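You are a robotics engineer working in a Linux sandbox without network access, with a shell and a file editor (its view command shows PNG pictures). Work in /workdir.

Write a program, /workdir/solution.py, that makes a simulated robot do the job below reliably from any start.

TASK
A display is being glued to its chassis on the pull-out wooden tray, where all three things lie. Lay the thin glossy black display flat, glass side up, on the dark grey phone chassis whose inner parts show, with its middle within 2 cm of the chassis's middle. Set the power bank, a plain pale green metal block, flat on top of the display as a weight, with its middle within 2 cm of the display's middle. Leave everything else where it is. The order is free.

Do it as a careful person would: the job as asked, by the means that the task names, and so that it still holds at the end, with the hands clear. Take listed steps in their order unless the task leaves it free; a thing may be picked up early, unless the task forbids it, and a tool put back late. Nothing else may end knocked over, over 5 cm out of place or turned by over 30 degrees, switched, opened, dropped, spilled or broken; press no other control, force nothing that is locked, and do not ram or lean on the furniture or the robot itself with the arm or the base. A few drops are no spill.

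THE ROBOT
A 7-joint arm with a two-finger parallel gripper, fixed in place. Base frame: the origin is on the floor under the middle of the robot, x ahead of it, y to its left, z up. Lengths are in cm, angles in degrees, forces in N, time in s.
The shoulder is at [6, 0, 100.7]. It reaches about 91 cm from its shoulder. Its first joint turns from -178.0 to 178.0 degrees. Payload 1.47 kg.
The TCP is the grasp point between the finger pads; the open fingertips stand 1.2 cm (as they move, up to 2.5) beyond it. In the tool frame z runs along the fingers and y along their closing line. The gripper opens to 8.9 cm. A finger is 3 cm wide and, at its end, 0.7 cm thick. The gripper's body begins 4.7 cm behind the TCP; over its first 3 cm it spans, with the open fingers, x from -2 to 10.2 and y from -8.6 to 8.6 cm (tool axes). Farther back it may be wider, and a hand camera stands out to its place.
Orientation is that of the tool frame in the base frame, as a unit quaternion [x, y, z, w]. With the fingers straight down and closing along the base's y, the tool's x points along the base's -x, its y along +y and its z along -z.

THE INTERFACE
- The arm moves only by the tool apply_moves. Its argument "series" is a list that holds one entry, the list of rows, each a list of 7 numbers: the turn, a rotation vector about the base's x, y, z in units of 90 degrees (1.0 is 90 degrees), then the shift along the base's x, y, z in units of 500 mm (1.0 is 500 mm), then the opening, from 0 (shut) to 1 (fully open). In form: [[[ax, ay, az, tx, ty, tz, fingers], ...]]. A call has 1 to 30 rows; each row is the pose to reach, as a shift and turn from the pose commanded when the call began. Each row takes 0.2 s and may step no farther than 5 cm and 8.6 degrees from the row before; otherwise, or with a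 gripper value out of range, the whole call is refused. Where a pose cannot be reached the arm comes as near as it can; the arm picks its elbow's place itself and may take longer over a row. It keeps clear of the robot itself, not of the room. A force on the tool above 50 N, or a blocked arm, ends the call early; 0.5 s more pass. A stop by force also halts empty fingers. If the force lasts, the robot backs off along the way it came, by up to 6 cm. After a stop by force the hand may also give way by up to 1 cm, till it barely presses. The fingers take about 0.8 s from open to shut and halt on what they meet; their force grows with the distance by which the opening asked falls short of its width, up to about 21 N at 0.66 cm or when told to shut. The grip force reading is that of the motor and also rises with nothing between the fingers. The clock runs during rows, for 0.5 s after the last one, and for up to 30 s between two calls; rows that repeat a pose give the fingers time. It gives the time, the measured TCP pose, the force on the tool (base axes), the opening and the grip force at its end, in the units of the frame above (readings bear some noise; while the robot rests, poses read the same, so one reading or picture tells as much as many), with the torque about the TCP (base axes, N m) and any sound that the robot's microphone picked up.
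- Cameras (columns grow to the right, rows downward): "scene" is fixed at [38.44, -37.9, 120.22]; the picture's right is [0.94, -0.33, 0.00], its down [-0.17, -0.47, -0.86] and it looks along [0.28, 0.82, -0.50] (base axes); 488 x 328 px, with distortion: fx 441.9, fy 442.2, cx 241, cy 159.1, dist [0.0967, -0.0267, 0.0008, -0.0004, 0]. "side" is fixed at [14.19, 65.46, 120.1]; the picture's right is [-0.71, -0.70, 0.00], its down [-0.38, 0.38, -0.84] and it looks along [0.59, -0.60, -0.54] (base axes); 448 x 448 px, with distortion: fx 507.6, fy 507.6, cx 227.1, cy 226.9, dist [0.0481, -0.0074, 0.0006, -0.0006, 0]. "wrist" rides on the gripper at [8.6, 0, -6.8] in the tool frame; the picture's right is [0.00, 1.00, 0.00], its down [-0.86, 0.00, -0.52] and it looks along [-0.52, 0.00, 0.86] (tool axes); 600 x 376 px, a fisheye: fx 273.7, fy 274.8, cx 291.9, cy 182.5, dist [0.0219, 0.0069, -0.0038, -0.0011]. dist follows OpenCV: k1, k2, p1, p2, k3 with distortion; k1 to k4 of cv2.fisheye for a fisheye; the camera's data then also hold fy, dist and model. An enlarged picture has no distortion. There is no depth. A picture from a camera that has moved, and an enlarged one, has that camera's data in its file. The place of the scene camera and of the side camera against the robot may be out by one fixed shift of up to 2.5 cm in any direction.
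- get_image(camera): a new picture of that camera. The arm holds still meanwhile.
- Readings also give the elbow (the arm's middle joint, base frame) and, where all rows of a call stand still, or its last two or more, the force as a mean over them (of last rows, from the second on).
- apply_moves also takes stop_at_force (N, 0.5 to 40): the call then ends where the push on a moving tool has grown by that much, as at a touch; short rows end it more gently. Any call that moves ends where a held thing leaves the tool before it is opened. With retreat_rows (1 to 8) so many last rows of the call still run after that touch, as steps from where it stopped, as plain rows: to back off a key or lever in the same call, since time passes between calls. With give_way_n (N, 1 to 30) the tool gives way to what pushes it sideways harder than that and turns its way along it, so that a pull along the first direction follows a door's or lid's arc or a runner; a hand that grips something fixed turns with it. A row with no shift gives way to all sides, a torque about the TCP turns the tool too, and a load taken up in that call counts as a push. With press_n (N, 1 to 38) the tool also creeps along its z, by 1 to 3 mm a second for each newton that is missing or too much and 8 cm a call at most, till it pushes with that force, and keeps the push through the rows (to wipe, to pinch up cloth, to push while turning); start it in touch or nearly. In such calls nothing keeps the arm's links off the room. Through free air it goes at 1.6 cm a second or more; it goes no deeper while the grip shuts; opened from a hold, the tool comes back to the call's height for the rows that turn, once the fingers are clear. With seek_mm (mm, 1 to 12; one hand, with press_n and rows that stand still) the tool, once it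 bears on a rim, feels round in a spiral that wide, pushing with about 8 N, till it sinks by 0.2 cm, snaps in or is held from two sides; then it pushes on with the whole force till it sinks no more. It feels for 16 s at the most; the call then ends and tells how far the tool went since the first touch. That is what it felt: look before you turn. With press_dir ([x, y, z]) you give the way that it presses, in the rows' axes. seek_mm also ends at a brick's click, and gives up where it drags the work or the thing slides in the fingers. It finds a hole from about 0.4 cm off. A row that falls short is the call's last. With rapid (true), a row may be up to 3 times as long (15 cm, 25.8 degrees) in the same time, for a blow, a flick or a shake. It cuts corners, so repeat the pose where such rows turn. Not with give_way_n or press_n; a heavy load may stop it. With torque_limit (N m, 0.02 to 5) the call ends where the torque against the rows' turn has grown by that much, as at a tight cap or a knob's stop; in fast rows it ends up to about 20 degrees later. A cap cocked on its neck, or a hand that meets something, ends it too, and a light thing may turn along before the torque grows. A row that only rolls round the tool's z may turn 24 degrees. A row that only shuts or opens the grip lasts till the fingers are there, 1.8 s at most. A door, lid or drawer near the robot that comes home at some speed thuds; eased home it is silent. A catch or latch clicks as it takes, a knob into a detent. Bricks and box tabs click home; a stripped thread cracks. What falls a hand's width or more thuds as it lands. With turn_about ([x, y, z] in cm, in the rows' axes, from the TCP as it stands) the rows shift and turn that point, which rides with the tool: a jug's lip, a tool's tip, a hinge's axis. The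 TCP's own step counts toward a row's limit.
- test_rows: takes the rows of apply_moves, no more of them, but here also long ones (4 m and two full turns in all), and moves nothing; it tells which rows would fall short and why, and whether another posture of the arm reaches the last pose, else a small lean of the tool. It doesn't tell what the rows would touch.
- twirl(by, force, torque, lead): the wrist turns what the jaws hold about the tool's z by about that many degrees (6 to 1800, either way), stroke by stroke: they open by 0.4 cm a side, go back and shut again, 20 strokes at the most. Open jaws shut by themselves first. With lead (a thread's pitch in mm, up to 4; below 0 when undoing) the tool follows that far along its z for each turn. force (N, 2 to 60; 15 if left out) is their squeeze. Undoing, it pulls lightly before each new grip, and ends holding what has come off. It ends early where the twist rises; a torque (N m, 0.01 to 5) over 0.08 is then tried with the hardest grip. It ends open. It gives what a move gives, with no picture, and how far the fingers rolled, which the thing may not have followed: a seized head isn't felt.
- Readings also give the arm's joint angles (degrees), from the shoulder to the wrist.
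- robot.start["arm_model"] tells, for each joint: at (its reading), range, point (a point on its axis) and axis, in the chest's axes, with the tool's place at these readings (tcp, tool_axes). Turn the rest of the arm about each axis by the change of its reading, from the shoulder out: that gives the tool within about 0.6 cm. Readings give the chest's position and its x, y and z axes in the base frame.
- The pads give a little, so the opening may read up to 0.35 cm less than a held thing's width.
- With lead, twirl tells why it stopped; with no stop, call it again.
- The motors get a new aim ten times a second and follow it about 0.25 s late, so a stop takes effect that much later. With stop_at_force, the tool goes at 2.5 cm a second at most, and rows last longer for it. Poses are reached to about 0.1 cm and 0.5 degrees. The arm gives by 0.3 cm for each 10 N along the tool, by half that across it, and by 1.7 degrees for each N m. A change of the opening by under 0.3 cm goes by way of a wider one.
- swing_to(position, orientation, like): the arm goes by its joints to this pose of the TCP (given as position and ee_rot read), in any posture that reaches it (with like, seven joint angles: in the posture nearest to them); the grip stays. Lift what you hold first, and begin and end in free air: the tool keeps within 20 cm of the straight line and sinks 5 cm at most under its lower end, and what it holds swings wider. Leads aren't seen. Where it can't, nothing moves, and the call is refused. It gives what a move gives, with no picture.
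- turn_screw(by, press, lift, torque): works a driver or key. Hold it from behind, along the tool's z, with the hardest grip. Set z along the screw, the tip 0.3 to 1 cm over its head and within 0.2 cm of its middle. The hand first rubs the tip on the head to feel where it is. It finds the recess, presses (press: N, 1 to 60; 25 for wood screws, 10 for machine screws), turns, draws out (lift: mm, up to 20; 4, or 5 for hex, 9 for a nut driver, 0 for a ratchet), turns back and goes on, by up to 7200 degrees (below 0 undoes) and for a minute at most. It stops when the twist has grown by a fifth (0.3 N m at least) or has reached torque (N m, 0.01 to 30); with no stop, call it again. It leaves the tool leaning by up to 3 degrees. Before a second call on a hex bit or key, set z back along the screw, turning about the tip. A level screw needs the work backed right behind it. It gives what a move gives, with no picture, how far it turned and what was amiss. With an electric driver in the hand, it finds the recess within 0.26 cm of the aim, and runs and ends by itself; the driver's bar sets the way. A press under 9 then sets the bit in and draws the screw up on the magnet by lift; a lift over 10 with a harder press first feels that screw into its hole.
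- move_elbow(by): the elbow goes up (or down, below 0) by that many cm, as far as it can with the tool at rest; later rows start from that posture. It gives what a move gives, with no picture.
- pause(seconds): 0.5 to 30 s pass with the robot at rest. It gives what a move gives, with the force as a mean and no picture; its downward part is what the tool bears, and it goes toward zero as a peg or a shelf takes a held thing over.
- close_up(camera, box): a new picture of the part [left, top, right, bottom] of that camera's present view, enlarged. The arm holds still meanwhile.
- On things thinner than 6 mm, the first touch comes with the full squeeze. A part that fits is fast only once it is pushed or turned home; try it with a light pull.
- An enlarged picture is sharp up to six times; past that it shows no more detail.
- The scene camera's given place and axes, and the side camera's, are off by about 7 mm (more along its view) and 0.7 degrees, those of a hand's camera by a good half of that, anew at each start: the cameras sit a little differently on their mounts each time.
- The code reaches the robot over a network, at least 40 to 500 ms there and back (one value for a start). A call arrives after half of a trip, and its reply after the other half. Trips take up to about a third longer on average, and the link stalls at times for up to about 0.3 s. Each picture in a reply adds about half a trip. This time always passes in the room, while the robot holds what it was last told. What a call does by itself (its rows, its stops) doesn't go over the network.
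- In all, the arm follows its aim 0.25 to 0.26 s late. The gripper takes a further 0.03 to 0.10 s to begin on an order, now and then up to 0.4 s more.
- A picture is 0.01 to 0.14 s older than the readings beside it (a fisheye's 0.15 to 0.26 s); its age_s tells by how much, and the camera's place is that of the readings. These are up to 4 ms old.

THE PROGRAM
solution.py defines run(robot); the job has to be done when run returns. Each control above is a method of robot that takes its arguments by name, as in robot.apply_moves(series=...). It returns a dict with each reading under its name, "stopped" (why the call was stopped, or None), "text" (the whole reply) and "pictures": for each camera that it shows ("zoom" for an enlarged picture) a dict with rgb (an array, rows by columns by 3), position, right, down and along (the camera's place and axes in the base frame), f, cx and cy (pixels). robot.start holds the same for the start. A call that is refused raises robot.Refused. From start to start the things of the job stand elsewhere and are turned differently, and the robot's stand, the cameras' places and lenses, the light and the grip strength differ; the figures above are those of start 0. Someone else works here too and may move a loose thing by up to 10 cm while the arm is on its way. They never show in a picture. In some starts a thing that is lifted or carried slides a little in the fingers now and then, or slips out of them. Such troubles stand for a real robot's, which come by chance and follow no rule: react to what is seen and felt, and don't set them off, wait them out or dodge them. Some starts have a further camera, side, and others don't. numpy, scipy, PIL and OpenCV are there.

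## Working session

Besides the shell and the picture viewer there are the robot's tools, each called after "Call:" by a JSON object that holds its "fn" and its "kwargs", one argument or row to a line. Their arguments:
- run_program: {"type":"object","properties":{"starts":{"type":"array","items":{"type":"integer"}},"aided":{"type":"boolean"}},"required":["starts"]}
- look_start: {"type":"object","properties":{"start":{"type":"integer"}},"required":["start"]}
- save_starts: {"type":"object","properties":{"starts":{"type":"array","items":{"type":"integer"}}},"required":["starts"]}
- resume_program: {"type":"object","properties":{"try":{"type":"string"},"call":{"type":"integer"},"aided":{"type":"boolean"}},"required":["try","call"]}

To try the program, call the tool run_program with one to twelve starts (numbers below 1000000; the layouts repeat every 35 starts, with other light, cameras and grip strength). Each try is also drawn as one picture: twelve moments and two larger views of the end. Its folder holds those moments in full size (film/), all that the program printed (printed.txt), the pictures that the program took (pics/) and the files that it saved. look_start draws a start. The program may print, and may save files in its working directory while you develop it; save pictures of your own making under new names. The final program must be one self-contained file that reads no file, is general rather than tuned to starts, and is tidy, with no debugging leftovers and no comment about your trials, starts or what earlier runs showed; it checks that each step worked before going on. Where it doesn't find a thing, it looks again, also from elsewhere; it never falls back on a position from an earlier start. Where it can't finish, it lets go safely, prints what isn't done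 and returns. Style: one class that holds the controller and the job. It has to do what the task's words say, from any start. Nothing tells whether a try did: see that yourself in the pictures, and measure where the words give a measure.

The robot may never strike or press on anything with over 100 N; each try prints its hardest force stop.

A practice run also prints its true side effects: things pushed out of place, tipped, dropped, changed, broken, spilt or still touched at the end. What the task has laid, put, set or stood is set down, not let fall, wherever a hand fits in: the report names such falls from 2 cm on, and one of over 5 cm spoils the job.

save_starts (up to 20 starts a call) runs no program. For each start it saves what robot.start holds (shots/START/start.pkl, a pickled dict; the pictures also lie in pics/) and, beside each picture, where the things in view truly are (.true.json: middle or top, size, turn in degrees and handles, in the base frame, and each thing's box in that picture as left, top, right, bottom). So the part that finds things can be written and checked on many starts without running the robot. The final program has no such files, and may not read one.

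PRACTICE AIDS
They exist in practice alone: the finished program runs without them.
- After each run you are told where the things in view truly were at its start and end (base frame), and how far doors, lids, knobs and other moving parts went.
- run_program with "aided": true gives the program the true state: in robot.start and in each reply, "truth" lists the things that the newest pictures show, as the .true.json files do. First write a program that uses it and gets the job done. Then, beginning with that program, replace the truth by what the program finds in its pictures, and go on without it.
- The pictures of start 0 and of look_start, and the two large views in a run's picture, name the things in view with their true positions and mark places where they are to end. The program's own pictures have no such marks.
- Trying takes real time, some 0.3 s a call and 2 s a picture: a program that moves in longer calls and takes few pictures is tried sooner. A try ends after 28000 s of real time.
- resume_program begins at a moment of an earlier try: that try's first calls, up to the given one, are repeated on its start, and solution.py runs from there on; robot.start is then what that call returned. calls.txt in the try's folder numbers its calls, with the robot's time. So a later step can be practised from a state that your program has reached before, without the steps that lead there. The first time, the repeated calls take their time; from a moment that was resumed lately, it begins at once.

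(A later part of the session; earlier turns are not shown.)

View /workdir/dev/m_scene.png

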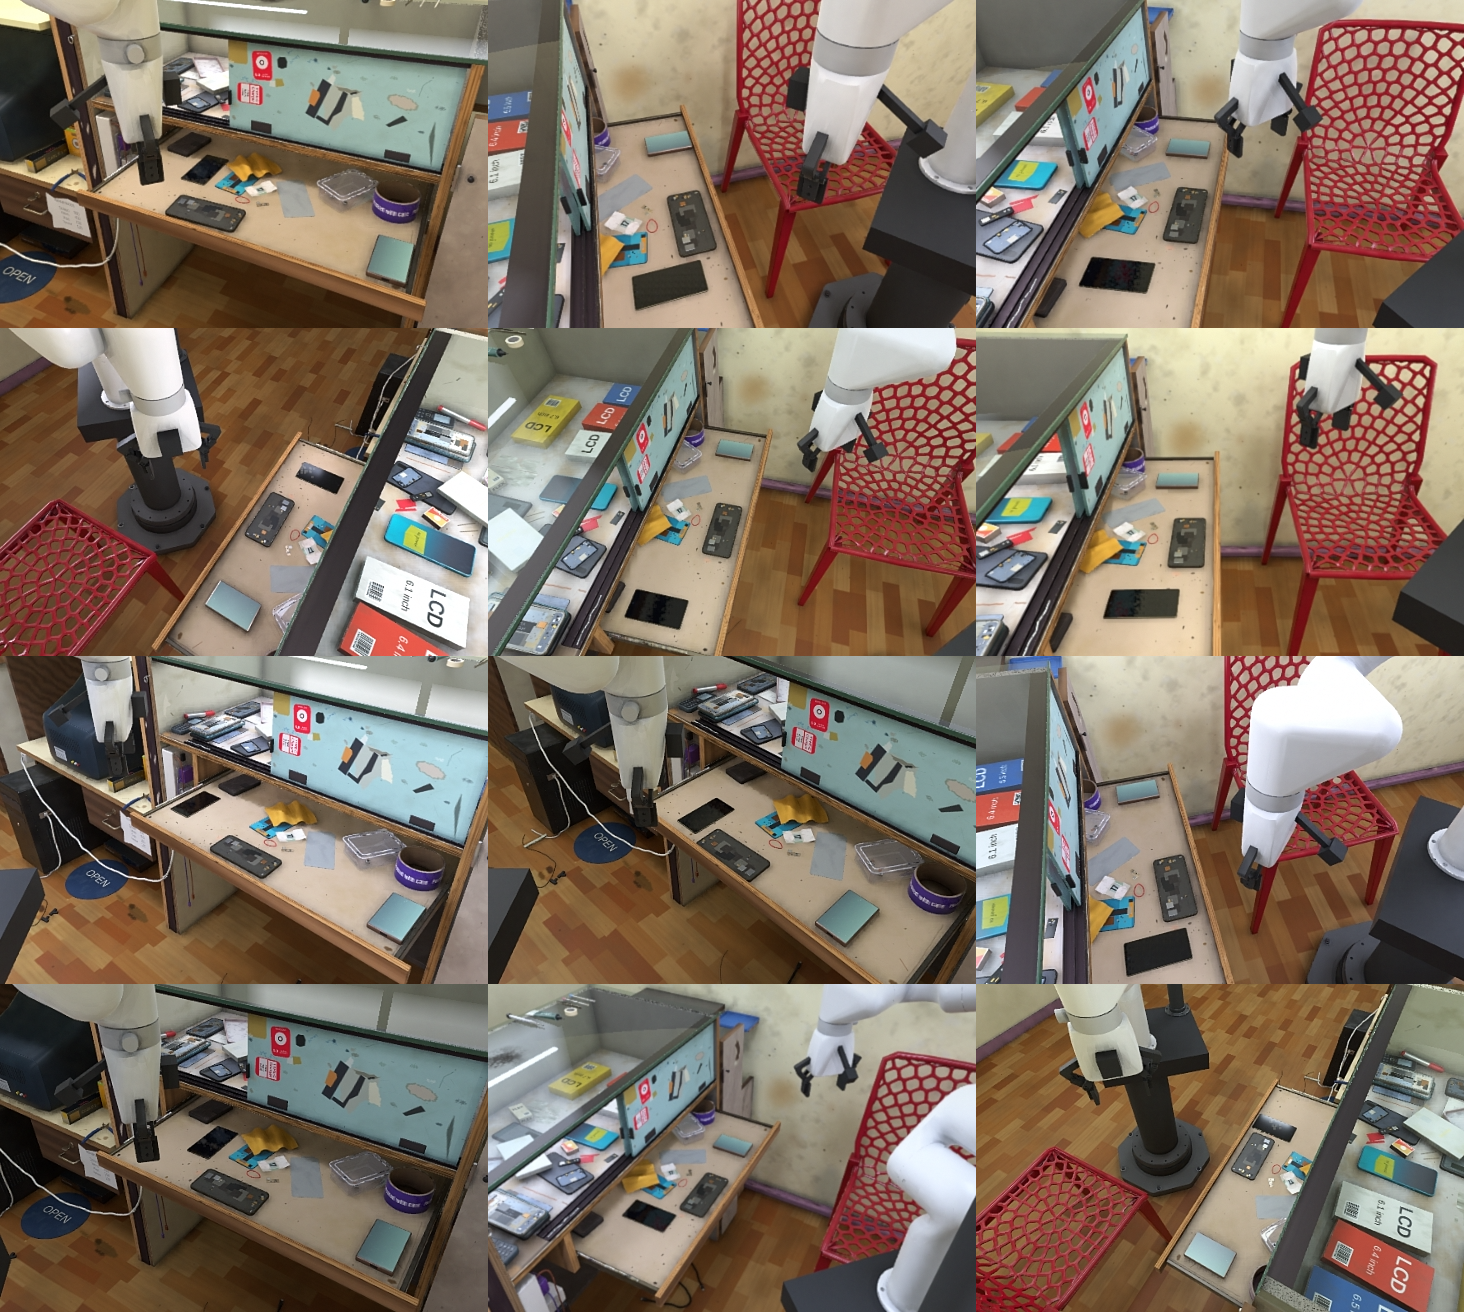

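View /workdir/dev/m_wrist.png

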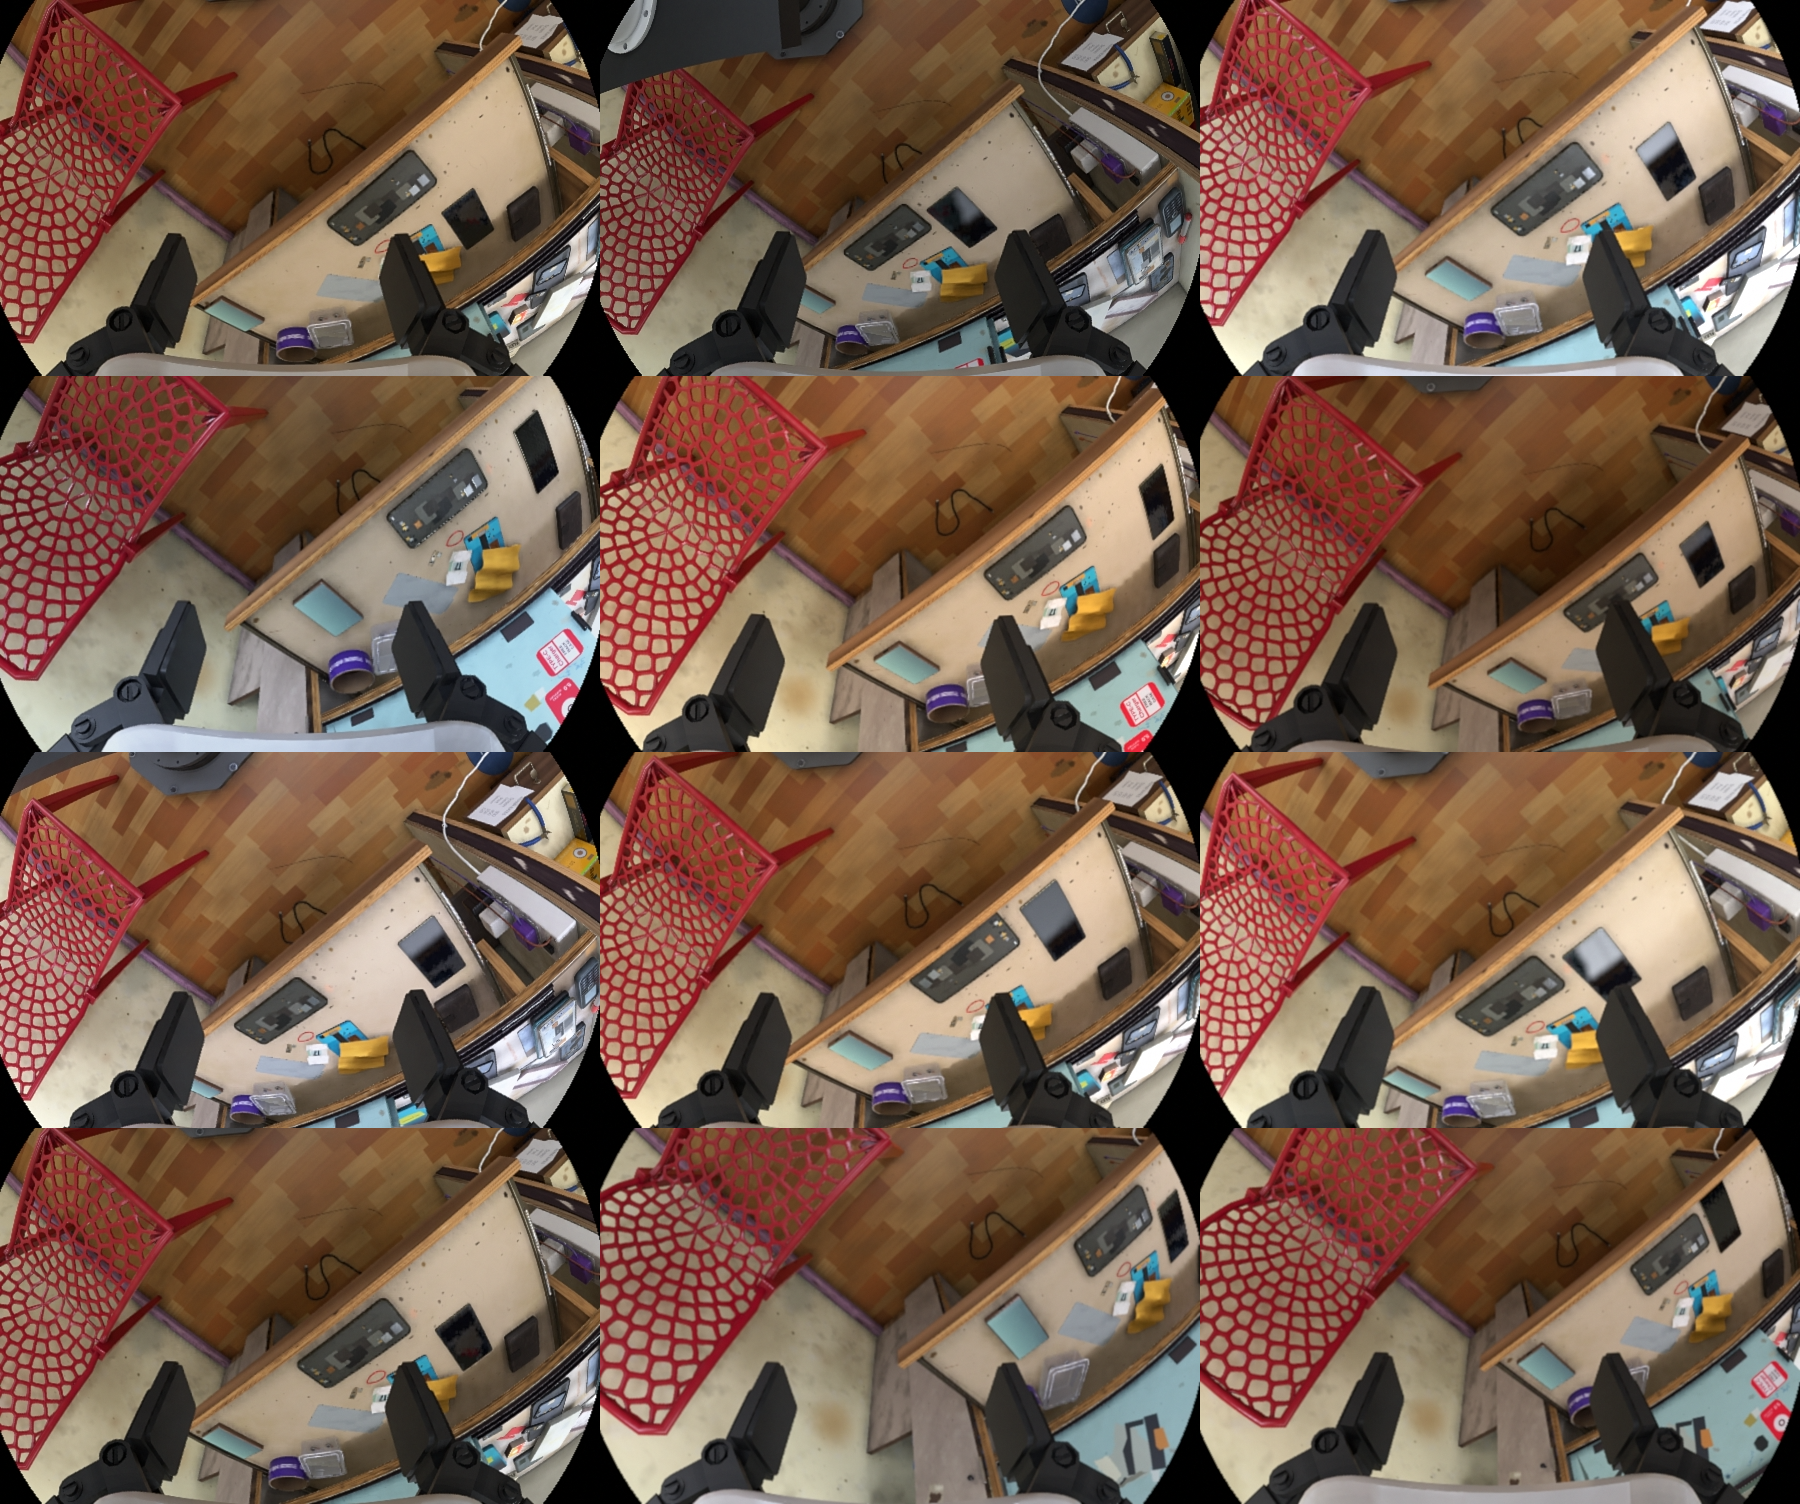

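```bash
cd /workdir; cat > dev/summ2.py <<'E'
import pickle, json, sys, glob, numpy as np
U=np.array([1,1])/2**.5; V=np.array([-1,1])/2**.5
for s in sorted(int(p.split('/')[1]) for p in glob.glob('shots/*/start.pkl')):
    d=pickle.load(open(f'shots/{s}/start.pkl','rb'))
    th={}
    for c in d['pictures']:
        for t in json.load(open(f'shots/{s}/pics/000_{c}.true.json'))['things']:
            th[t['name']]=t
    uv=lambda p:np.array([np.dot(p[:2],U),np.dot(p[:2],V)])
    r=lambda p:np.hypot(p[0]-6,p[1])
    if 'pull-out tray' in th: o=uv(th['pull-out tray']['handles'][0]); tag=' '
    else: o=uv(th['dark phone chassis']['centre'])-[5.8,3.5]; tag='?'
    print(s,tag,'lip',o.round(1),'tcp',(uv(d['position'])-o).round(1),d['position'][2],*[f"{n[:9]} {(uv(th[n]['centre'])-o).round(1)} r={r(th[n]['centre']):.0f}" for n in ['old display','dark phone chassis','power bank']], (uv(th['stickered sliding door']['centre'])-o).round(1) if 'stickered sliding door' in th else '')
    if s in(0,2,3): 
        for n,t in th.items(): print('      ',n,(uv(t['centre'])-o).round(1),t['centre'][2],t.get('size'))
E
python3 dev/summ2.py
python3 - <<'E'
from PIL import Image
for c in ['side']:
    ims=[Image.open(f'/workdir/shots/{s}/pics/000_{c}.png') for s in range(12)]
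    W=max(i.width for i in ims);H=max(i.height for i in ims)
    M=Image.new('RGB',(W*4,H*3))
    for k,i in enumerate(ims): M.paste(i,((k%4)*W,(k//4)*H))
    M.save(f'/workdir/dev/m_{c}.png')
E
```

```text
0   lip [ 54.2 -24.5] tcp [-10.6   6.1] 88.57 old displ [20.2 15.3] r=70 dark phon [5.7 6.9] r=57 power ban [  8.1 -27.9] r=75 [ 22.3 -11.1]
       old display [20.2 15.3] 67.1 [6.2, 12.0, 0.3]
       dark phone chassis [5.7 6.9] 67.3 [6.8, 14.8, 0.7]
       power bank [  8.1 -27.9] 67.5 [6.2, 10.4, 1.1]
       rubber band [13.1  2.3] 67.1 None
       metal bracket [13.7 -1.8] 67.1 [1.6, 2.6, 0.1]
       small parts bag [18.2  0.5] 67.3 None
       stickered sliding door [ 22.3 -11.1] 88.0 None
       inner sliding door [ 23.8 -10.6] 88.0 None
       display backing plate [18.5 -7. ] 67.0 [6.2, 12.8, 0.1]
       new display [21.8  5.9] 67.1 [6.8, 14.8, 0.2]
       pull-out tray [20.9  0.2] 66.3 None
       flex connector [26.7 12.4] 78.1 [1.6, 3.4, 0.1]
       yellow cleaning cloth [25.1  5.4] 67.9 None
       camera module [ 21.6 -14.1] 67.6 [0.9, 0.9, 0.4]
       clear box lid [ 23.1 -16.5] 70.6 [7.8, 10.8, 0.3]
       red opening pick [31.5 14.9] 78.0 [3.1, 5.4, 0.1]
1 ? lip [ 49.2 -14.5] tcp [-9.2 20.7] 93.62 old displ [11.8 15.3] r=57 dark phon [5.8 3.5] r=51 power ban [  6.  -20.3] r=59 [ 22.2 -11.1]
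2   lip [ 54.2 -19.5] tcp [-7.2  6.2] 89.93 old displ [15.1 19.4] r=65 dark phon [5.8 3.5] r=57 power ban [  9.3 -18.1] r=68 [ 22.2 -11. ]
       old display [15.1 19.4] 67.1 [6.2, 12.0, 0.3]
       dark phone chassis [5.8 3.5] 67.3 [6.8, 14.8, 0.7]
       power bank [  9.3 -18.1] 67.5 [6.2, 10.4, 1.1]
       rubber band [13.   2.4] 67.1 None
       metal bracket [13.7 -1.8] 67.1 [1.6, 2.6, 0.1]
       stickered sliding door [ 22.2 -11. ] 88.0 None
       small parts bag [18.1  0.6] 67.3 None
       inner sliding door [ 23.8 -10.5] 88.0 None
       flex connector [26.7 12.4] 78.1 [1.6, 3.4, 0.1]
       display backing plate [18.5 -7. ] 67.0 [6.2, 12.8, 0.1]
       new display [21.8  5.9] 67.1 [6.8, 14.8, 0.2]
       pull-out tray [20.8  0.3] 66.3 None
       yellow cleaning cloth [25.   5.6] 67.9 None
       red opening pick [31.4 15. ] 78.0 [3.1, 5.4, 0.1]
       camera module [ 21.6 -14. ] 67.6 [0.9, 0.9, 0.4]
       scrap antenna bezel [29.7 22.3] 78.7 [3.8, 6.0, 0.4]
3   lip [ 54.2 -19.5] tcp [-9. -9.] 92.13 old displ [11.5 21.8] r=62 dark phon [5.8 3.5] r=57 power ban [  8.9 -19.4] r=68 [ 22.2 -11. ]
       old display [11.5 21.8] 67.1 [6.2, 12.0, 0.3]
       dark phone chassis [5.8 3.5] 67.3 [6.8, 14.8, 0.7]
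       power bank [  8.9 -19.4] 67.5 [6.2, 10.4, 1.1]
       stickered sliding door [ 22.2 -11. ] 88.0 None
       inner sliding door [ 23.8 -10.6] 88.0 None
       metal bracket [13.7 -1.8] 67.1 [1.6, 2.6, 0.1]
       rubber band [13.   2.4] 67.1 None
       display backing plate [18.5 -7. ] 67.0 [6.2, 12.8, 0.1]
       small parts bag [18.2  0.5] 67.3 None
       clear box lid [ 23.1 -16.5] 70.6 [7.8, 10.8, 0.3]
       pull-out tray [20.9  0.2] 66.3 None
       clear parts box [ 23.1 -16.5] 68.7 [7.0, 10.0, 3.4]
       new display [21.8  5.9] 67.1 [6.8, 14.8, 0.2]
       packing tape roll [ 23.1 -26. ] 69.2 [8.3, 8.3, 4.5]
       flex connector [26.7 12.4] 78.1 [1.6, 3.4, 0.1]
       yellow cleaning cloth [25.   5.6] 67.9 None
4   lip [ 59.1 -24.5] tcp [-14.3  -4.6] 89.91 old displ [14.6 25.4] r=70 dark phon [5.9 3.5] r=63 power ban [  8.8 -23.5] r=77 [ 22.3 -11.1]
5 ? lip [ 54.2 -19.5] tcp [-18.7   2.8] 90.94 old displ [12.4 19.3] r=63 dark phon [5.8 3.5] r=57 power ban [  9.8 -19.6] r=69 [ 22.2 -11.1]
6   lip [ 54.2 -19.5] tcp [-8.2 21.4] 89.19 old displ [14.1 26.9] r=65 dark phon [5.8 3.5] r=57 power ban [  9.6 -27.9] r=74 [ 22.2 -11. ]
7   lip [ 54.2 -19.5] tcp [-11.7   8.1] 89.07 old displ [ 9.1 19.3] r=59 dark phon [4.4 6.5] r=55 power ban [  7.6 -18.2] r=67 [ 22.2 -11. ]
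8   lip [ 54.2 -19.5] tcp [-8.3 14.8] 87.45 old displ [11.2 16.1] r=61 dark phon [5.8 3.5] r=57 power ban [  9.8 -26. ] r=73 [ 22.2 -11. ]
9   lip [ 54.2 -19.5] tcp [-9.6  7.5] 87.96 old displ [17.9 16.3] r=68 dark phon [5.8 3.5] r=57 power ban [  8.6 -26.4] r=72 [ 22.2 -11. ]
10 ? lip [ 49.2 -19.5] tcp [-14.6 -21.2] 91.67 old displ [14.4 15.9] r=59 dark phon [5.8 3.5] r=52 power ban [  7.9 -17.3] r=62 [ 22.2 -11.1]
11 ? lip [ 49.2 -24.4] tcp [-16.8 -14.6] 96.71 old displ [ 7.  15.5] r=52 dark phon [5.8 3.5] r=53 power ban [  8.6 -25.8] r=71 [ 22.2 -11.1]
12 ? lip [ 59.2 -24.5] tcp [-24.5   8.4] 92.1 old displ [13.3 20.5] r=68 dark phon [5.8 3.5] r=63 power ban [  9.3 -21.4] r=77 
13   lip [ 49.1 -19.4] tcp [ 3.2 10.2] 96.11 old displ [14.6 18.7] r=60 dark phon [5.9 3.5] r=52 power ban [  9.  -21.6] r=65 [ 22.3 -11.1]
14   lip [ 49.1 -19.4] tcp [-2.5  7.3] 90.98 old displ [20.9 15.4] r=66 dark phon [5.9 3.5] r=52 power ban [  9.7 -26.7] r=69 [ 22.3 -11.1]
15 ? lip [ 59.3 -19.5] tcp [-22.3  31.9] 86.88 old displ [15.9 16. ] r=71 dark phon [5.8 3.5] r=62 power ban [ 10.3 -22.5] r=75 
16 ? lip [ 54.2 -14.5] tcp [-18.   28.1] 91.35 old displ [17.2 15.5] r=67 dark phon [5.8 3.5] r=56 power ban [  5.9 -19. ] r=63 
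17 ? lip [ 49.2 -19.5] tcp [-10.6  35.8] 87.78 old displ [ 9.6 19.3] r=55 dark phon [5.8 3.5] r=52 power ban [  7.6 -19.3] r=63 
18 ? lip [ 54.2 -19.5] tcp [-25.9 -25.9] 91.29 old displ [14.1 17.2] r=64 dark phon [5.8 3.5] r=57 power ban [ 10.3 -19.3] r=69 
19   lip [ 54.2 -19.5] tcp [-7.5 22.5] 91.5 old displ [19.2 14.7] r=69 dark phon [5.8 3.5] r=57 power ban [ 10.4 -23.4] r=72 
```

View /workdir/dev/m_side.png

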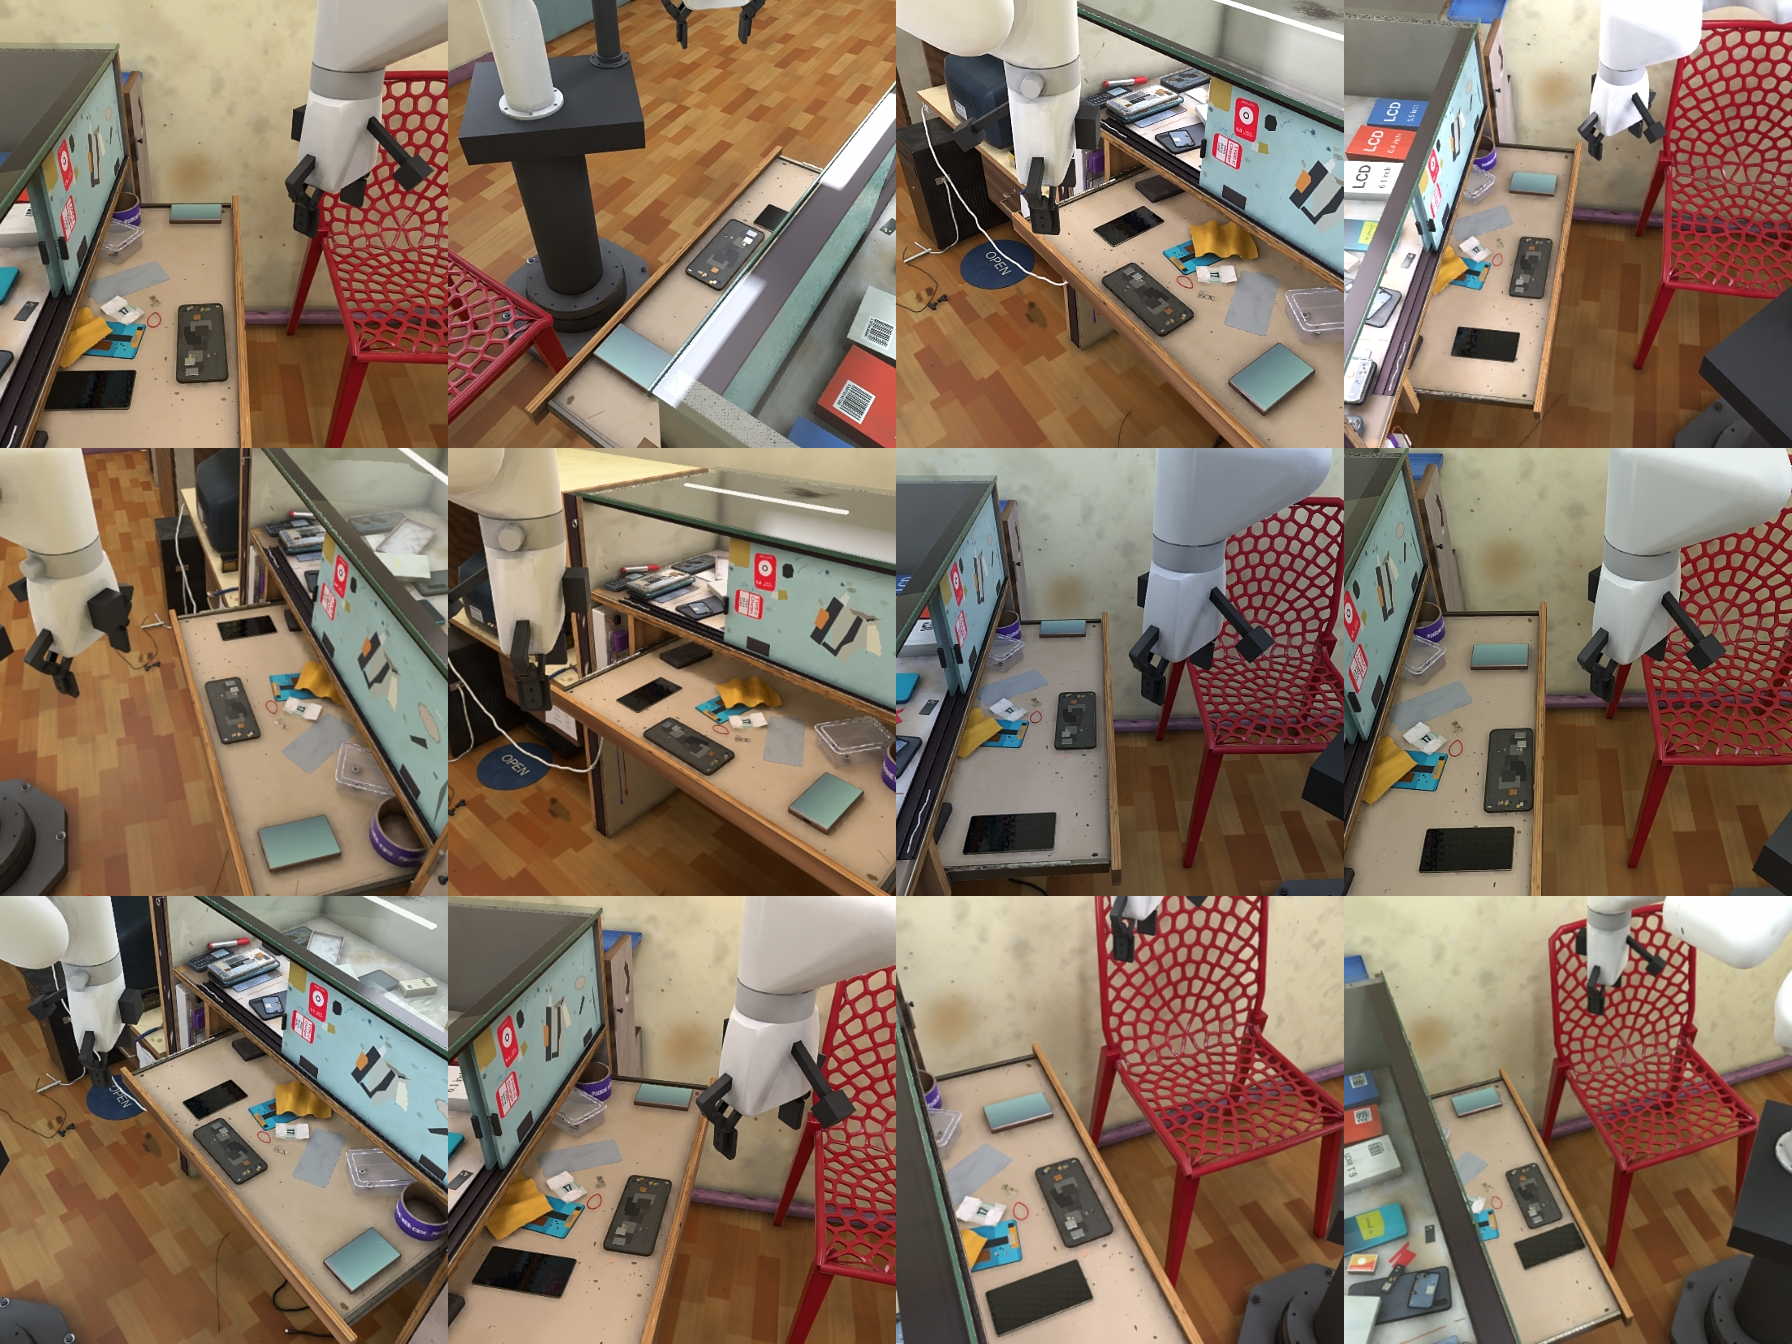

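```bash
cd /workdir; cat > dev/cam.py <<'E'
import numpy as np, cv2, pickle, json
def project(p, P):
    d=np.asarray(P,float)-np.asarray(p['position'])
    x=d@np.asarray(p['right']); y=d@np.asarray(p['down']); z=d@np.asarray(p['along'])
    k=p.get('dist'); fy=p.get('fy',p['f'])
    if p.get('model')=='fisheye':
        r=np.hypot(x,y); t=np.arctan2(r,z); t2=t*t
        s=t*(1+t2*(k[0]+t2*(k[1]+t2*(k[2]+t2*k[3]))))/np.maximum(r,1e-9)
        a,b=x*s,y*s
    else:
        z=np.where(z>1e-3,z,np.nan)
        a,b=x/z,y/z
        if k is not None:
            r2=a*a+b*b; s=1+r2*(k[0]+r2*(k[1]+r2*k[4]))
            a,b=a*s+2*k[2]*a*b+k[3]*(r2+2*a*a), b*s+k[2]*(r2+2*b*b)+2*k[3]*a*b
    return np.stack([p['f']*a+p['cx'],fy*b+p['cy']],-1)
def ray(p,uv):
    uv=np.asarray(uv,float).reshape(-1,1,2)
    K=np.array([[p['f'],0,p['cx']],[0,p.get('fy',p['f']),p['cy']],[0,0,1]])
    if p.get('model')=='fisheye': n=cv2.fisheye.undistortPoints(uv,K,np.array(p['dist'],float))
    else: n=cv2.undistortPoints(uv,K,np.array(p.get('dist',[0,0,0,0,0]),float))
    n=n.reshape(-1,2)
    d=n[:,:1]*np.asarray(p['right'])+n[:,1:]*np.asarray(p['down'])+np.asarray(p['along'])
    return d/np.linalg.norm(d,axis=1,keepdims=True)
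U=np.array([1,1,0])/2**.5; V=np.array([-1,1,0])/2**.5; Z=np.array([0,0,1.])
def load(s): return pickle.load(open(f'/workdir/shots/{s}/start.pkl','rb'))
def truth(s):
    th={}
    for c in load(s)['pictures']:
        for t in json.load(open(f'/workdir/shots/{s}/pics/000_{c}.true.json'))['things']: th[t['name']]=t
    return th
E
cat > dev/ov.py <<'E'
from cam import *
from PIL import Image
out=[]
for s,c in [(0,'side'),(6,'side'),(7,'side'),(2,'side')]:
    d=load(s); p=d['pictures'][c]; th=truth(s); h=np.array(th['pull-out tray']['handles'][0]); h[2]=0
    S=2
    im=cv2.resize(p['rgb'],None,fx=S,fy=S,interpolation=cv2.INTER_CUBIC)
    def line(a,b,col):
        P=[h+U*x[0]+V*x[1]+Z*x[2] for x in np.linspace(a,b,30)]
        q=(project(p,P)+.5)*S-.5
        for x in q:
            if np.isfinite(x).all(): cv2.circle(im,tuple(int(round(k)) for k in x),1,col,-1)
    line((0,-34,68.5),(0,34,68.5),(255,0,0))
    line((20.5,-34,77),(20.5,34,77),(0,255,0))
    line((20.5,-34,100),(20.5,34,100),(255,255,0))
    line((1,-33,67),(20,-33,67),(255,0,255))
    line((1,33,67),(20,33,67),(255,0,255))
    out.append(im)
Image.fromarray(np.vstack([np.hstack(out[:2]),np.hstack(out[2:])])).save('ov.png')
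E
cd dev; python3 ov.py
```

```text
(no output)
```

View /workdir/dev/ov.png

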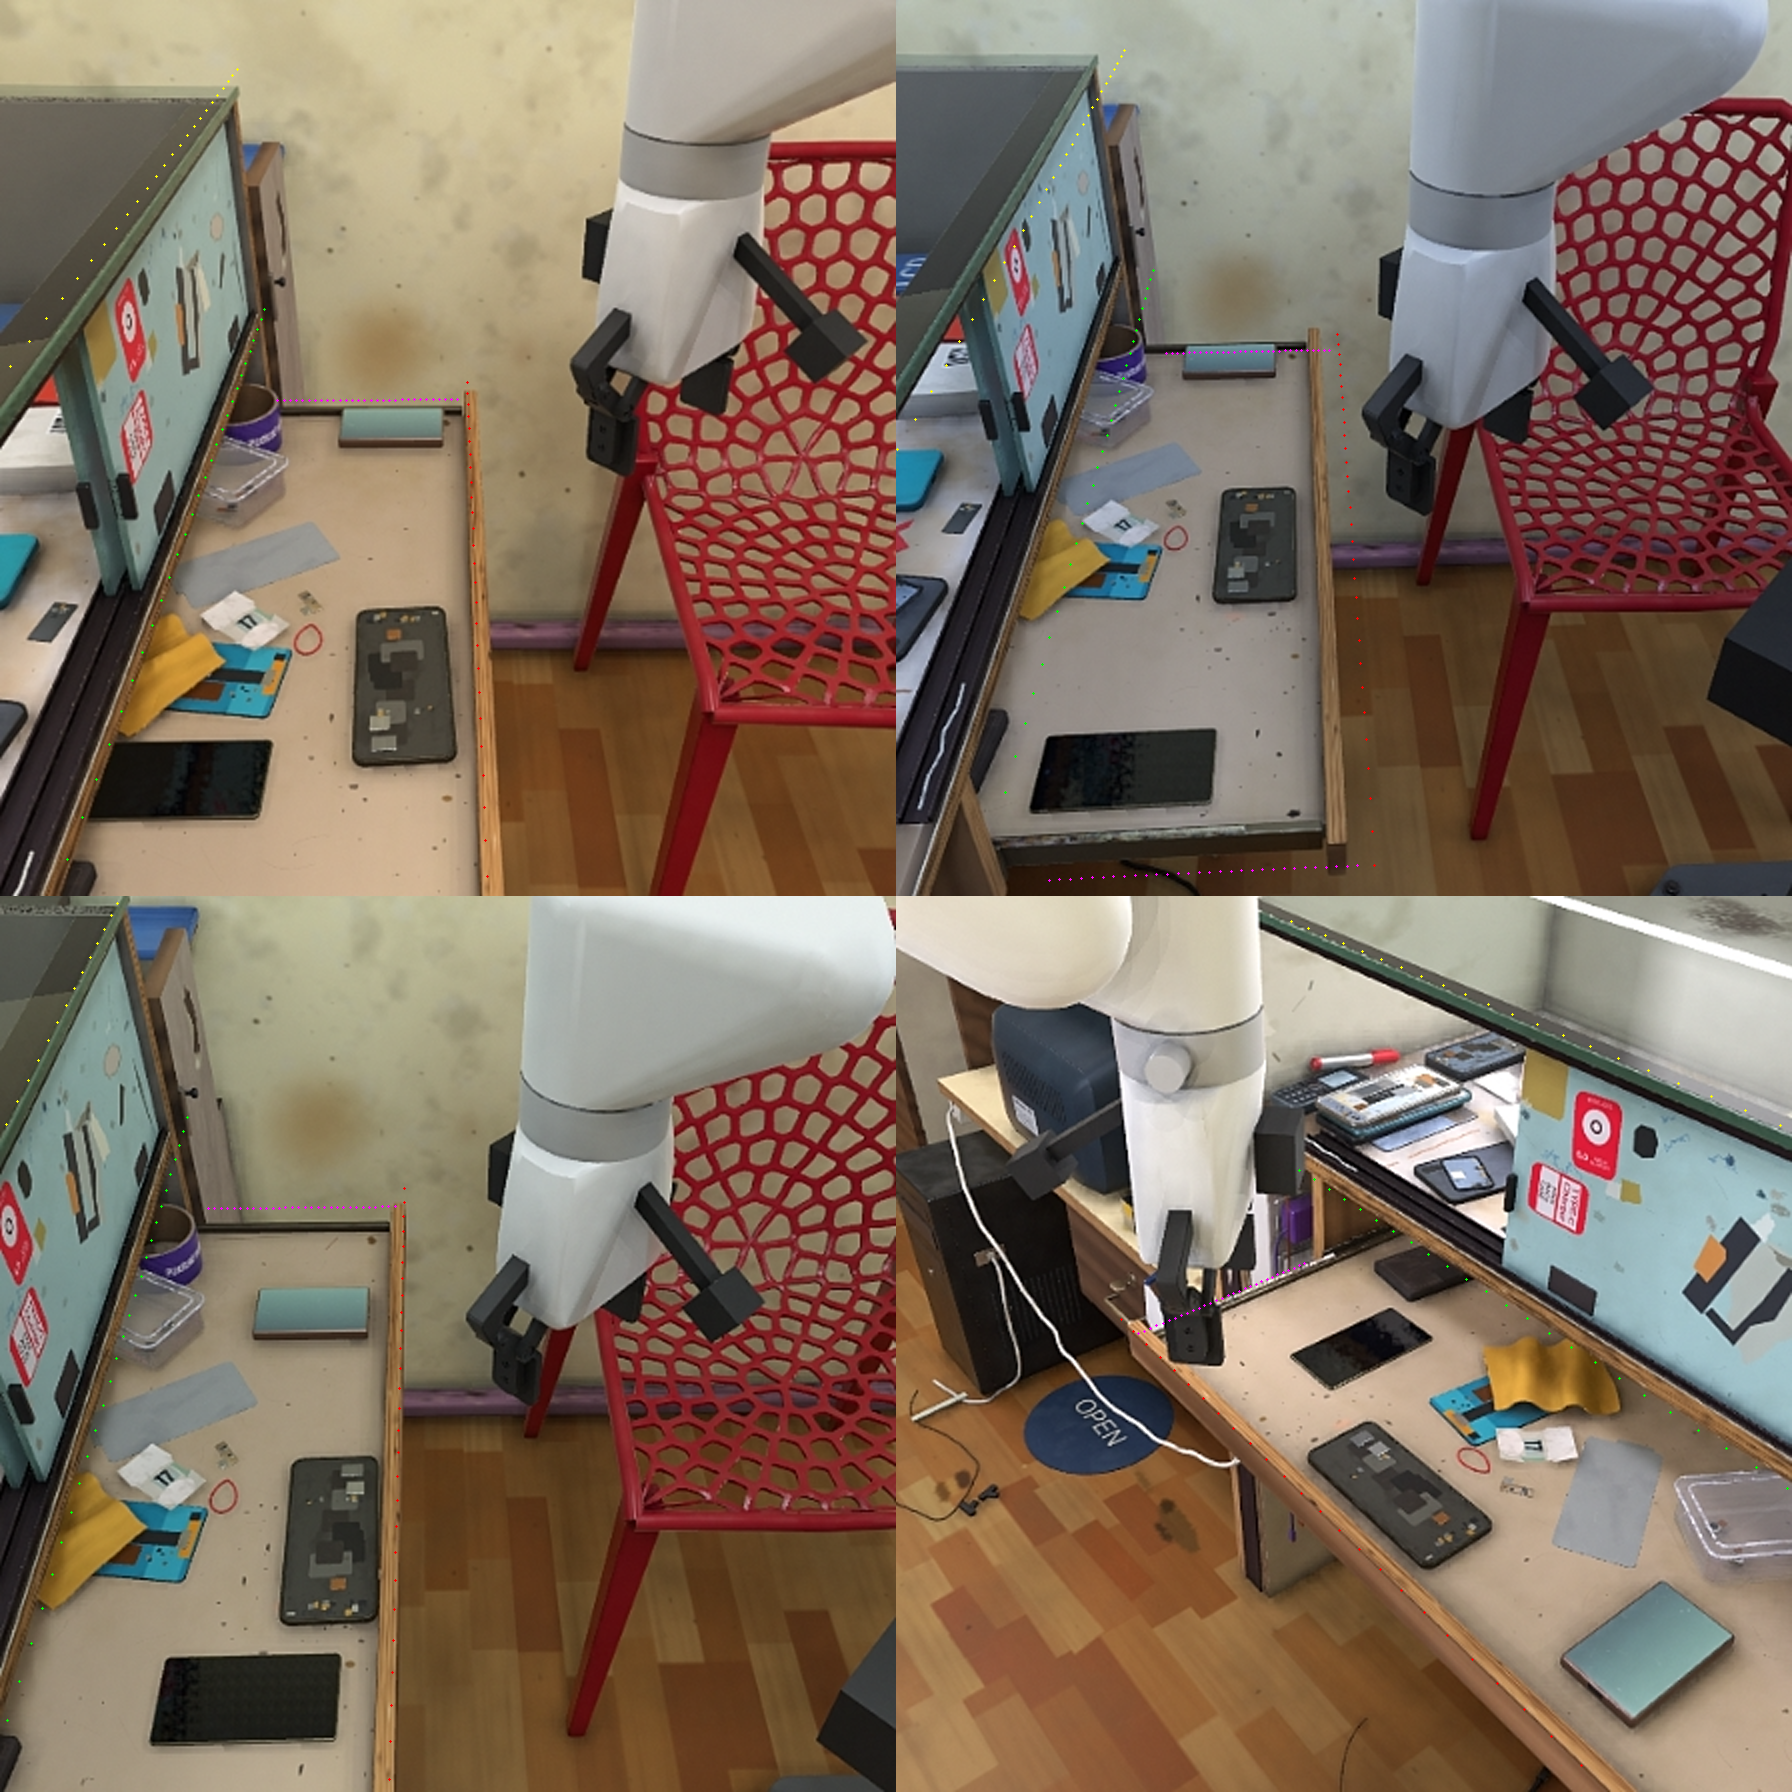

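```bash
cd /workdir; cat > dev/explore_base.py <<'E'
import numpy as np, pickle
from scipy.spatial.transform import Rotation as Rot
U=np.array([1,1,0])/2**.5; V=np.array([-1,1,0])/2**.5; Z=np.array([0,0,1.])
def frame(yaw=45,pitch=0,roll=0):
    # camera side points to -heading; pitch>0 swings the fingertips toward the heading
    return Rot.from_euler('z',yaw,degrees=True)*Rot.from_euler('y',-pitch,degrees=True)*Rot.from_euler('x',roll,degrees=True)*Rot.from_quat([0,1,0,0])
class X:
    def __init__(s,robot):
        s.r=robot; s.s=robot.start; s.g=1.0; s.log=[]
        s.th={t['name']:t for t in robot.start.get('truth',[])}
    @property
    def p(s): return np.array(s.s['position'])
    @property
    def R(s): return Rot.from_quat(s.s['ee_rot'])
    def rows(s,p,R,g,step=4.0):
        d=np.array(p)-s.p; w=(R*s.R.inv()).as_rotvec(degrees=True)
        n=int(max(1,np.ceil(np.linalg.norm(d)/step),np.ceil(np.linalg.norm(w)/7)))
        return [list(w*k/n/90)+list(d*k/n/50)+[g] for k in range(1,n+1)]
    def go(s,p=None,R=None,g=None,step=4.0,hold=0,tag='',**kw):
        p=s.p if p is None else p; R=s.R if R is None else R
        s.g=s.g if g is None else g
        rows=s.rows(p,R,s.g,step); rows+= [rows[-1]]*hold
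        s.s=s.r.apply_moves(series=[rows[:30]],**kw)
        k=s.s
        print(tag,'t',k['time_s'],'pos',k['position'],'err',np.round(s.p-p,2),round(np.degrees((R*s.R.inv()).magnitude()),1),'F',k['wrist_force'],'M',k['moment'],'op',k['opening'],k['finger_force'],'J',k['joint angles'],k['stopped'],list(k.get('pictures',{})))
        return k
    def snap(s,cam='wrist',tag=''):
        k=s.r.get_image(camera=cam); s.log.append((tag,k['pictures'][cam],k.get('truth'),s.s['position'],s.s['ee_rot'],s.s['opening'])); return k
    def zoom(s,cam,box,tag=''):
        k=s.r.close_up(camera=cam,box=[int(b) for b in box]); s.log.append((tag,k['pictures']['zoom'],k.get('truth'),s.s['position'],s.s['ee_rot'],s.s['opening'])); return k
    def save(s): pickle.dump(s.log,open('log.pkl','wb'))
E
cat dev/explore_base.py > solution.py; cat >> solution.py <<'E'
def run(robot):
    x=X(robot)
    h=np.array(x.th['pull-out tray']['handles'][0]); h[2]=0
    P=lambda u,v,z:h+U*u+V*v+Z*z
    k=x.go(P(3,0,92),frame(45,0),tag='survey'); print(k['text']); print(k.keys())
    x.snap()
    x.go(P(6,-24,80),frame(45,20),tag='bank'); x.snap()
    k=x.zoom('wrist',[100,50,400,300]); print(k['text'],{a:(b if a!='rgb' else b.shape) for a,b in k['pictures']['zoom'].items()})
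    x.go(P(6,-29,74),frame(45,20),tag='bank'); x.snap()
    x.go(P(6,-15,76),frame(45,0),tag='free'); 
    for g in (1,0.85,0.75,0.7,0.6,0.0):
        x.go(P(7,-14,70.5),frame(45,0),g=g,hold=3,tag='above')
        k=x.go(P(7,-14,66.5),frame(45,0),step=0.2,stop_at_force=3,tag=f'touch {g}')
        if g==1: print(k['text'])
        x.go(x.p+Z*1.5,frame(45,0))
        if g in(0.75,0.0): x.snap()
    x.go(P(7,-14,73),frame(45,0))
    x.go(P(0.3,-14,73),frame(45,0))
    x.go(P(0.3,-14,68),frame(45,0),step=0.25,stop_at_force=3,tag='lip')
    x.go(P(0.3,-14,76),frame(45,0))
    x.go(P(6,10,80),frame(45,0),g=1); x.snap()
    x.go(P(6,28,80),frame(45,0)); x.snap()
    x.go(P(6,32,74),frame(45,0),g=0,hold=3); x.snap()
    x.go(P(6,32,68),frame(45,0),step=0.25,stop_at_force=3,tag='rail'); x.snap()
    x.go(P(6,32,80),frame(45,0))
    x.save()
E
```

```text
(no output)
```

Call:
{"fn": "run_program", "kwargs": {
  "starts": [0],
  "aided": true
}}

```text
start 0: the program ran to its end; ended at 55 s after 41 calls; force stops 0; side effects: none; picture: runs/002_start0/film.png
truly, at the start (base frame, cm): old display middle [59.1, 46.1, 67.1], turned -45.0 degrees; dark phone chassis middle [54.8, 29.9, 67.3], turned 48.0 degrees; power bank middle [81.0, 7.0, 67.5], turned -45.0 degrees; rubber band middle [63.2, 31.9, 67.1]; metal bracket middle [66.6, 29.4, 67.1], turned -100.0 degrees; small parts bag middle [68.1, 34.2, 67.3]; stickered sliding door middle [79.2, 28.9, 88.0], slid to 0.0 (shut 27.0, open 0.0); inner sliding door middle [79.9, 30.3, 88.0], slid to 0.0 (shut 36.0, open 0.0); display backing plate middle [73.6, 29.1, 67.0], turned -15.0 degrees; new display middle [66.9, 40.6, 67.1], turned -52.0 degrees; pull-out tray middle [70.2, 35.9, 66.3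], slid to 20.0 (shut 0.0, open 20.0); flex connector middle [65.7, 48.6, 78.1], turned 35.0 degrees; yellow cleaning cloth middle [69.5, 42.6, 67.9]; camera module middle [80.9, 26.3, 67.6], turned -45.0 degrees; clear box lid middle [83.6, 25.6, 70.6], turned -76.0 degrees; red opening pick middle [67.3, 53.8, 78.0], turned -8.0 degrees
truly, at the end (base frame, cm): old display middle [59.1, 46.1, 67.1], turned -45.0 degrees; dark phone chassis middle [54.8, 29.9, 67.3], turned 48.0 degrees; power bank middle [81.0, 7.0, 67.5], turned -45.0 degrees; switch board rocker middle [43.0, 68.4, 71.5], turned to -9.0 degrees (shut -9.0, open 9.0); purple charger middle [43.7, 67.7, 66.5], turned 111.0 degrees; scrap antenna bezel middle [60.9, 57.8, 78.7], turned -162.0 degrees; flip cover middle [58.3, 58.4, 67.6], turned -52.0 degrees; cracked phone middle [52.7, 69.8, 78.7], turned -45.0 degrees; silver phone chassis middle [52.5, 70.1, 80.2], turned -44.0 degrees; teal phone chassis middle [53.3, 70.0, 79.5], turned -47.0 degrees; loose display middle [55.1, 68.6, 78.1], turned -44.0 degrees; flex connector middle [65.7, 48.6, 78.1], turned 35.0 degrees; white charger middle [44.6, 66.8, 59.5], turned 135.0 degrees; phone case middle [63.8, 60.0, 78.2], turned -55.0 degrees; red opening pick middle [67.3, 53.8, 78.0], turned -8.0 degrees; speaker module middle [66.4, 58.0, 78.7], turned 2.0 degrees
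truly, parts that move: stickered sliding door slides from 270 (shut) to 0 (open) mm: 0 at the start, 0 to 0 on the way, 0 at the end; inner sliding door slides from 360 (shut) to 0 (open) mm: 0 at the start, 0 to 0 on the way, 0 at the end; pull-out tray slides from 0 (shut) to 200 (open) mm: 200 at the start, 200 to 200 on the way, 200 at the end; switch board rocker turns from -9 (shut) to 9 (open) degrees: -9 at the start, -9 to -9 on the way, -9 at the end
  9.64] 5.5 F [1.2, -0.2, 0.5] M [-0.04, 0.0, 0.0] op 5.26 0.0 J [-33.5, 90.7, 89.9, 80.2, -91.7, 85.3, -175.1] None []
 t 31.5 pos [69.31, 14.43, 76.15] err [ 0.    0.01 -1.49] 5.5 F [0.7, 0.1, -0.3] M [-0.01, 0.01, -0.04] op 5.26 0.1 J [-33.5, 90.7, 89.9, 80.2, -91.7, 85.3, -175.1] None []
above t 32.5 pos [69.27, 14.49, 75.98] err [-1.18 -1.56  5.48] 5.4 F [0.1, 0.1, 0.0] M [-0.04, -0.04, 0.0] op 0.0 16.3 J [-33.3, 89.1, 88.0, 80.1, -89.8, 83.8, -175.1] None []
touch 0.0 t 34.7 pos [69.28, 14.47, 75.0] err [-1.17 -1.58  8.5 ] 5.1 F [0.1, 0.0, 0.4] M [0.01, 0.04, -0.02] op 0.0 17.2 J [-32.8, 88.3, 85.6, 79.7, -88.7, 82.0, -175.1] None []
 t 35.7 pos [69.28, 14.49, 75.02] err [ 0.    0.02 -1.48] 5.1 F [-0.5, 0.5, -0.1] M [-0.02, 0.02, 0.02] op 0.0 16.4 J [-32.8, 88.3, 85.6, 79.7, -88.8, 82.1, -175.1] None []
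 t 37.0 pos [69.28, 14.49, 75.02] err [-1.17 -1.56  2.02] 5.1 F [-0.7, -0.5, 0.0] M [0.03, -0.02, 0.03] op 0.0 17.3 J [-32.8, 88.3, 85.6, 79.7, -88.7, 82.1, -175.1] None []
 t 38.0 pos [69.0, 14.07, 74.76] err [3.29 2.76 1.76] 5.0 F [0.2, 0.5, 0.9] M [-0.01, 0.04, 0.02] op 0.0 16.8 J [-33.6, 88.4, 85.4, 80.3, -88.4, 82.1, -175.3] None []
lip t 40.8 pos [67.99, 13.11, 73.06] err [2.28 1.8  5.06] 3.9 F [-0.2, 0.2, 0.3] M [0.02, 0.01, 0.0] op 0.0 17.1 J [-35.8, 91.2, 86.2, 82.8, -91.5, 83.3, -175.2] None []
 t 41.8 pos [67.8, 12.86, 73.36] err [ 2.09  1.55 -2.64] 3.7 F [0.4, -0.1, 0.1] M [0.03, 0.03, -0.02] op 0.0 17.0 J [-36.1, 90.7, 86.2, 83.3, -91.3, 83.8, -175.0] None []
 t 44.0 pos [52.78, 32.37, 80.05] err [0.01 0.06 0.05] 0.3 F [0.8, -0.8, 0.1] M [-0.01, 0.05, -0.01] op 8.92 0.1 J [-22.5, 85.3, 92.0, 98.0, -85.0, 91.2, -149.3] None []
 t 46.1 pos [40.08, 45.0, 80.0] err [ 0.04 -0.04  0.  ] 0.3 F [0.6, 0.2, -0.8] M [-0.01, 0.12, 0.0] op 8.92 0.1 J [-4.8, 84.8, 91.6, 99.0, -84.5, 90.9, -130.8] None []
 t 48.3 pos [36.87, 48.13, 74.06] err [-0.35  0.26  0.06] 0.1 F [-0.3, 0.2, 0.3] M [-0.01, 0.01, 0.03] op 0.0 14.3 J [1.0, 88.8, 86.2, 97.4, -89.3, 86.2, -126.8] None []
rail t 53.2 pos [37.33, 47.77, 70.04] err [ 0.11 -0.1   2.04] 0.1 F [0.0, -0.8, 0.5] M [-0.01, -0.02, 0.01] op 0.0 14.0 J [0.8, 91.6, 82.8, 96.6, -92.4, 83.2, -127.4] stopped in row 18: the force on the tool changed by as much as was asked; the commanded pose now lies on the row's line, as far along as the tool got []
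 t 55.0 pos [37.18, 47.87, 79.89] err [-0.04 -0.   -0.11] 0.4 F [-0.2, 0.0, 0.1] M [-0.01, 0.0, -0.01] op 0.0 14.3 J [0.1, 84.7, 91.2, 97.7, -84.9, 90.4, -127.2] None []
```

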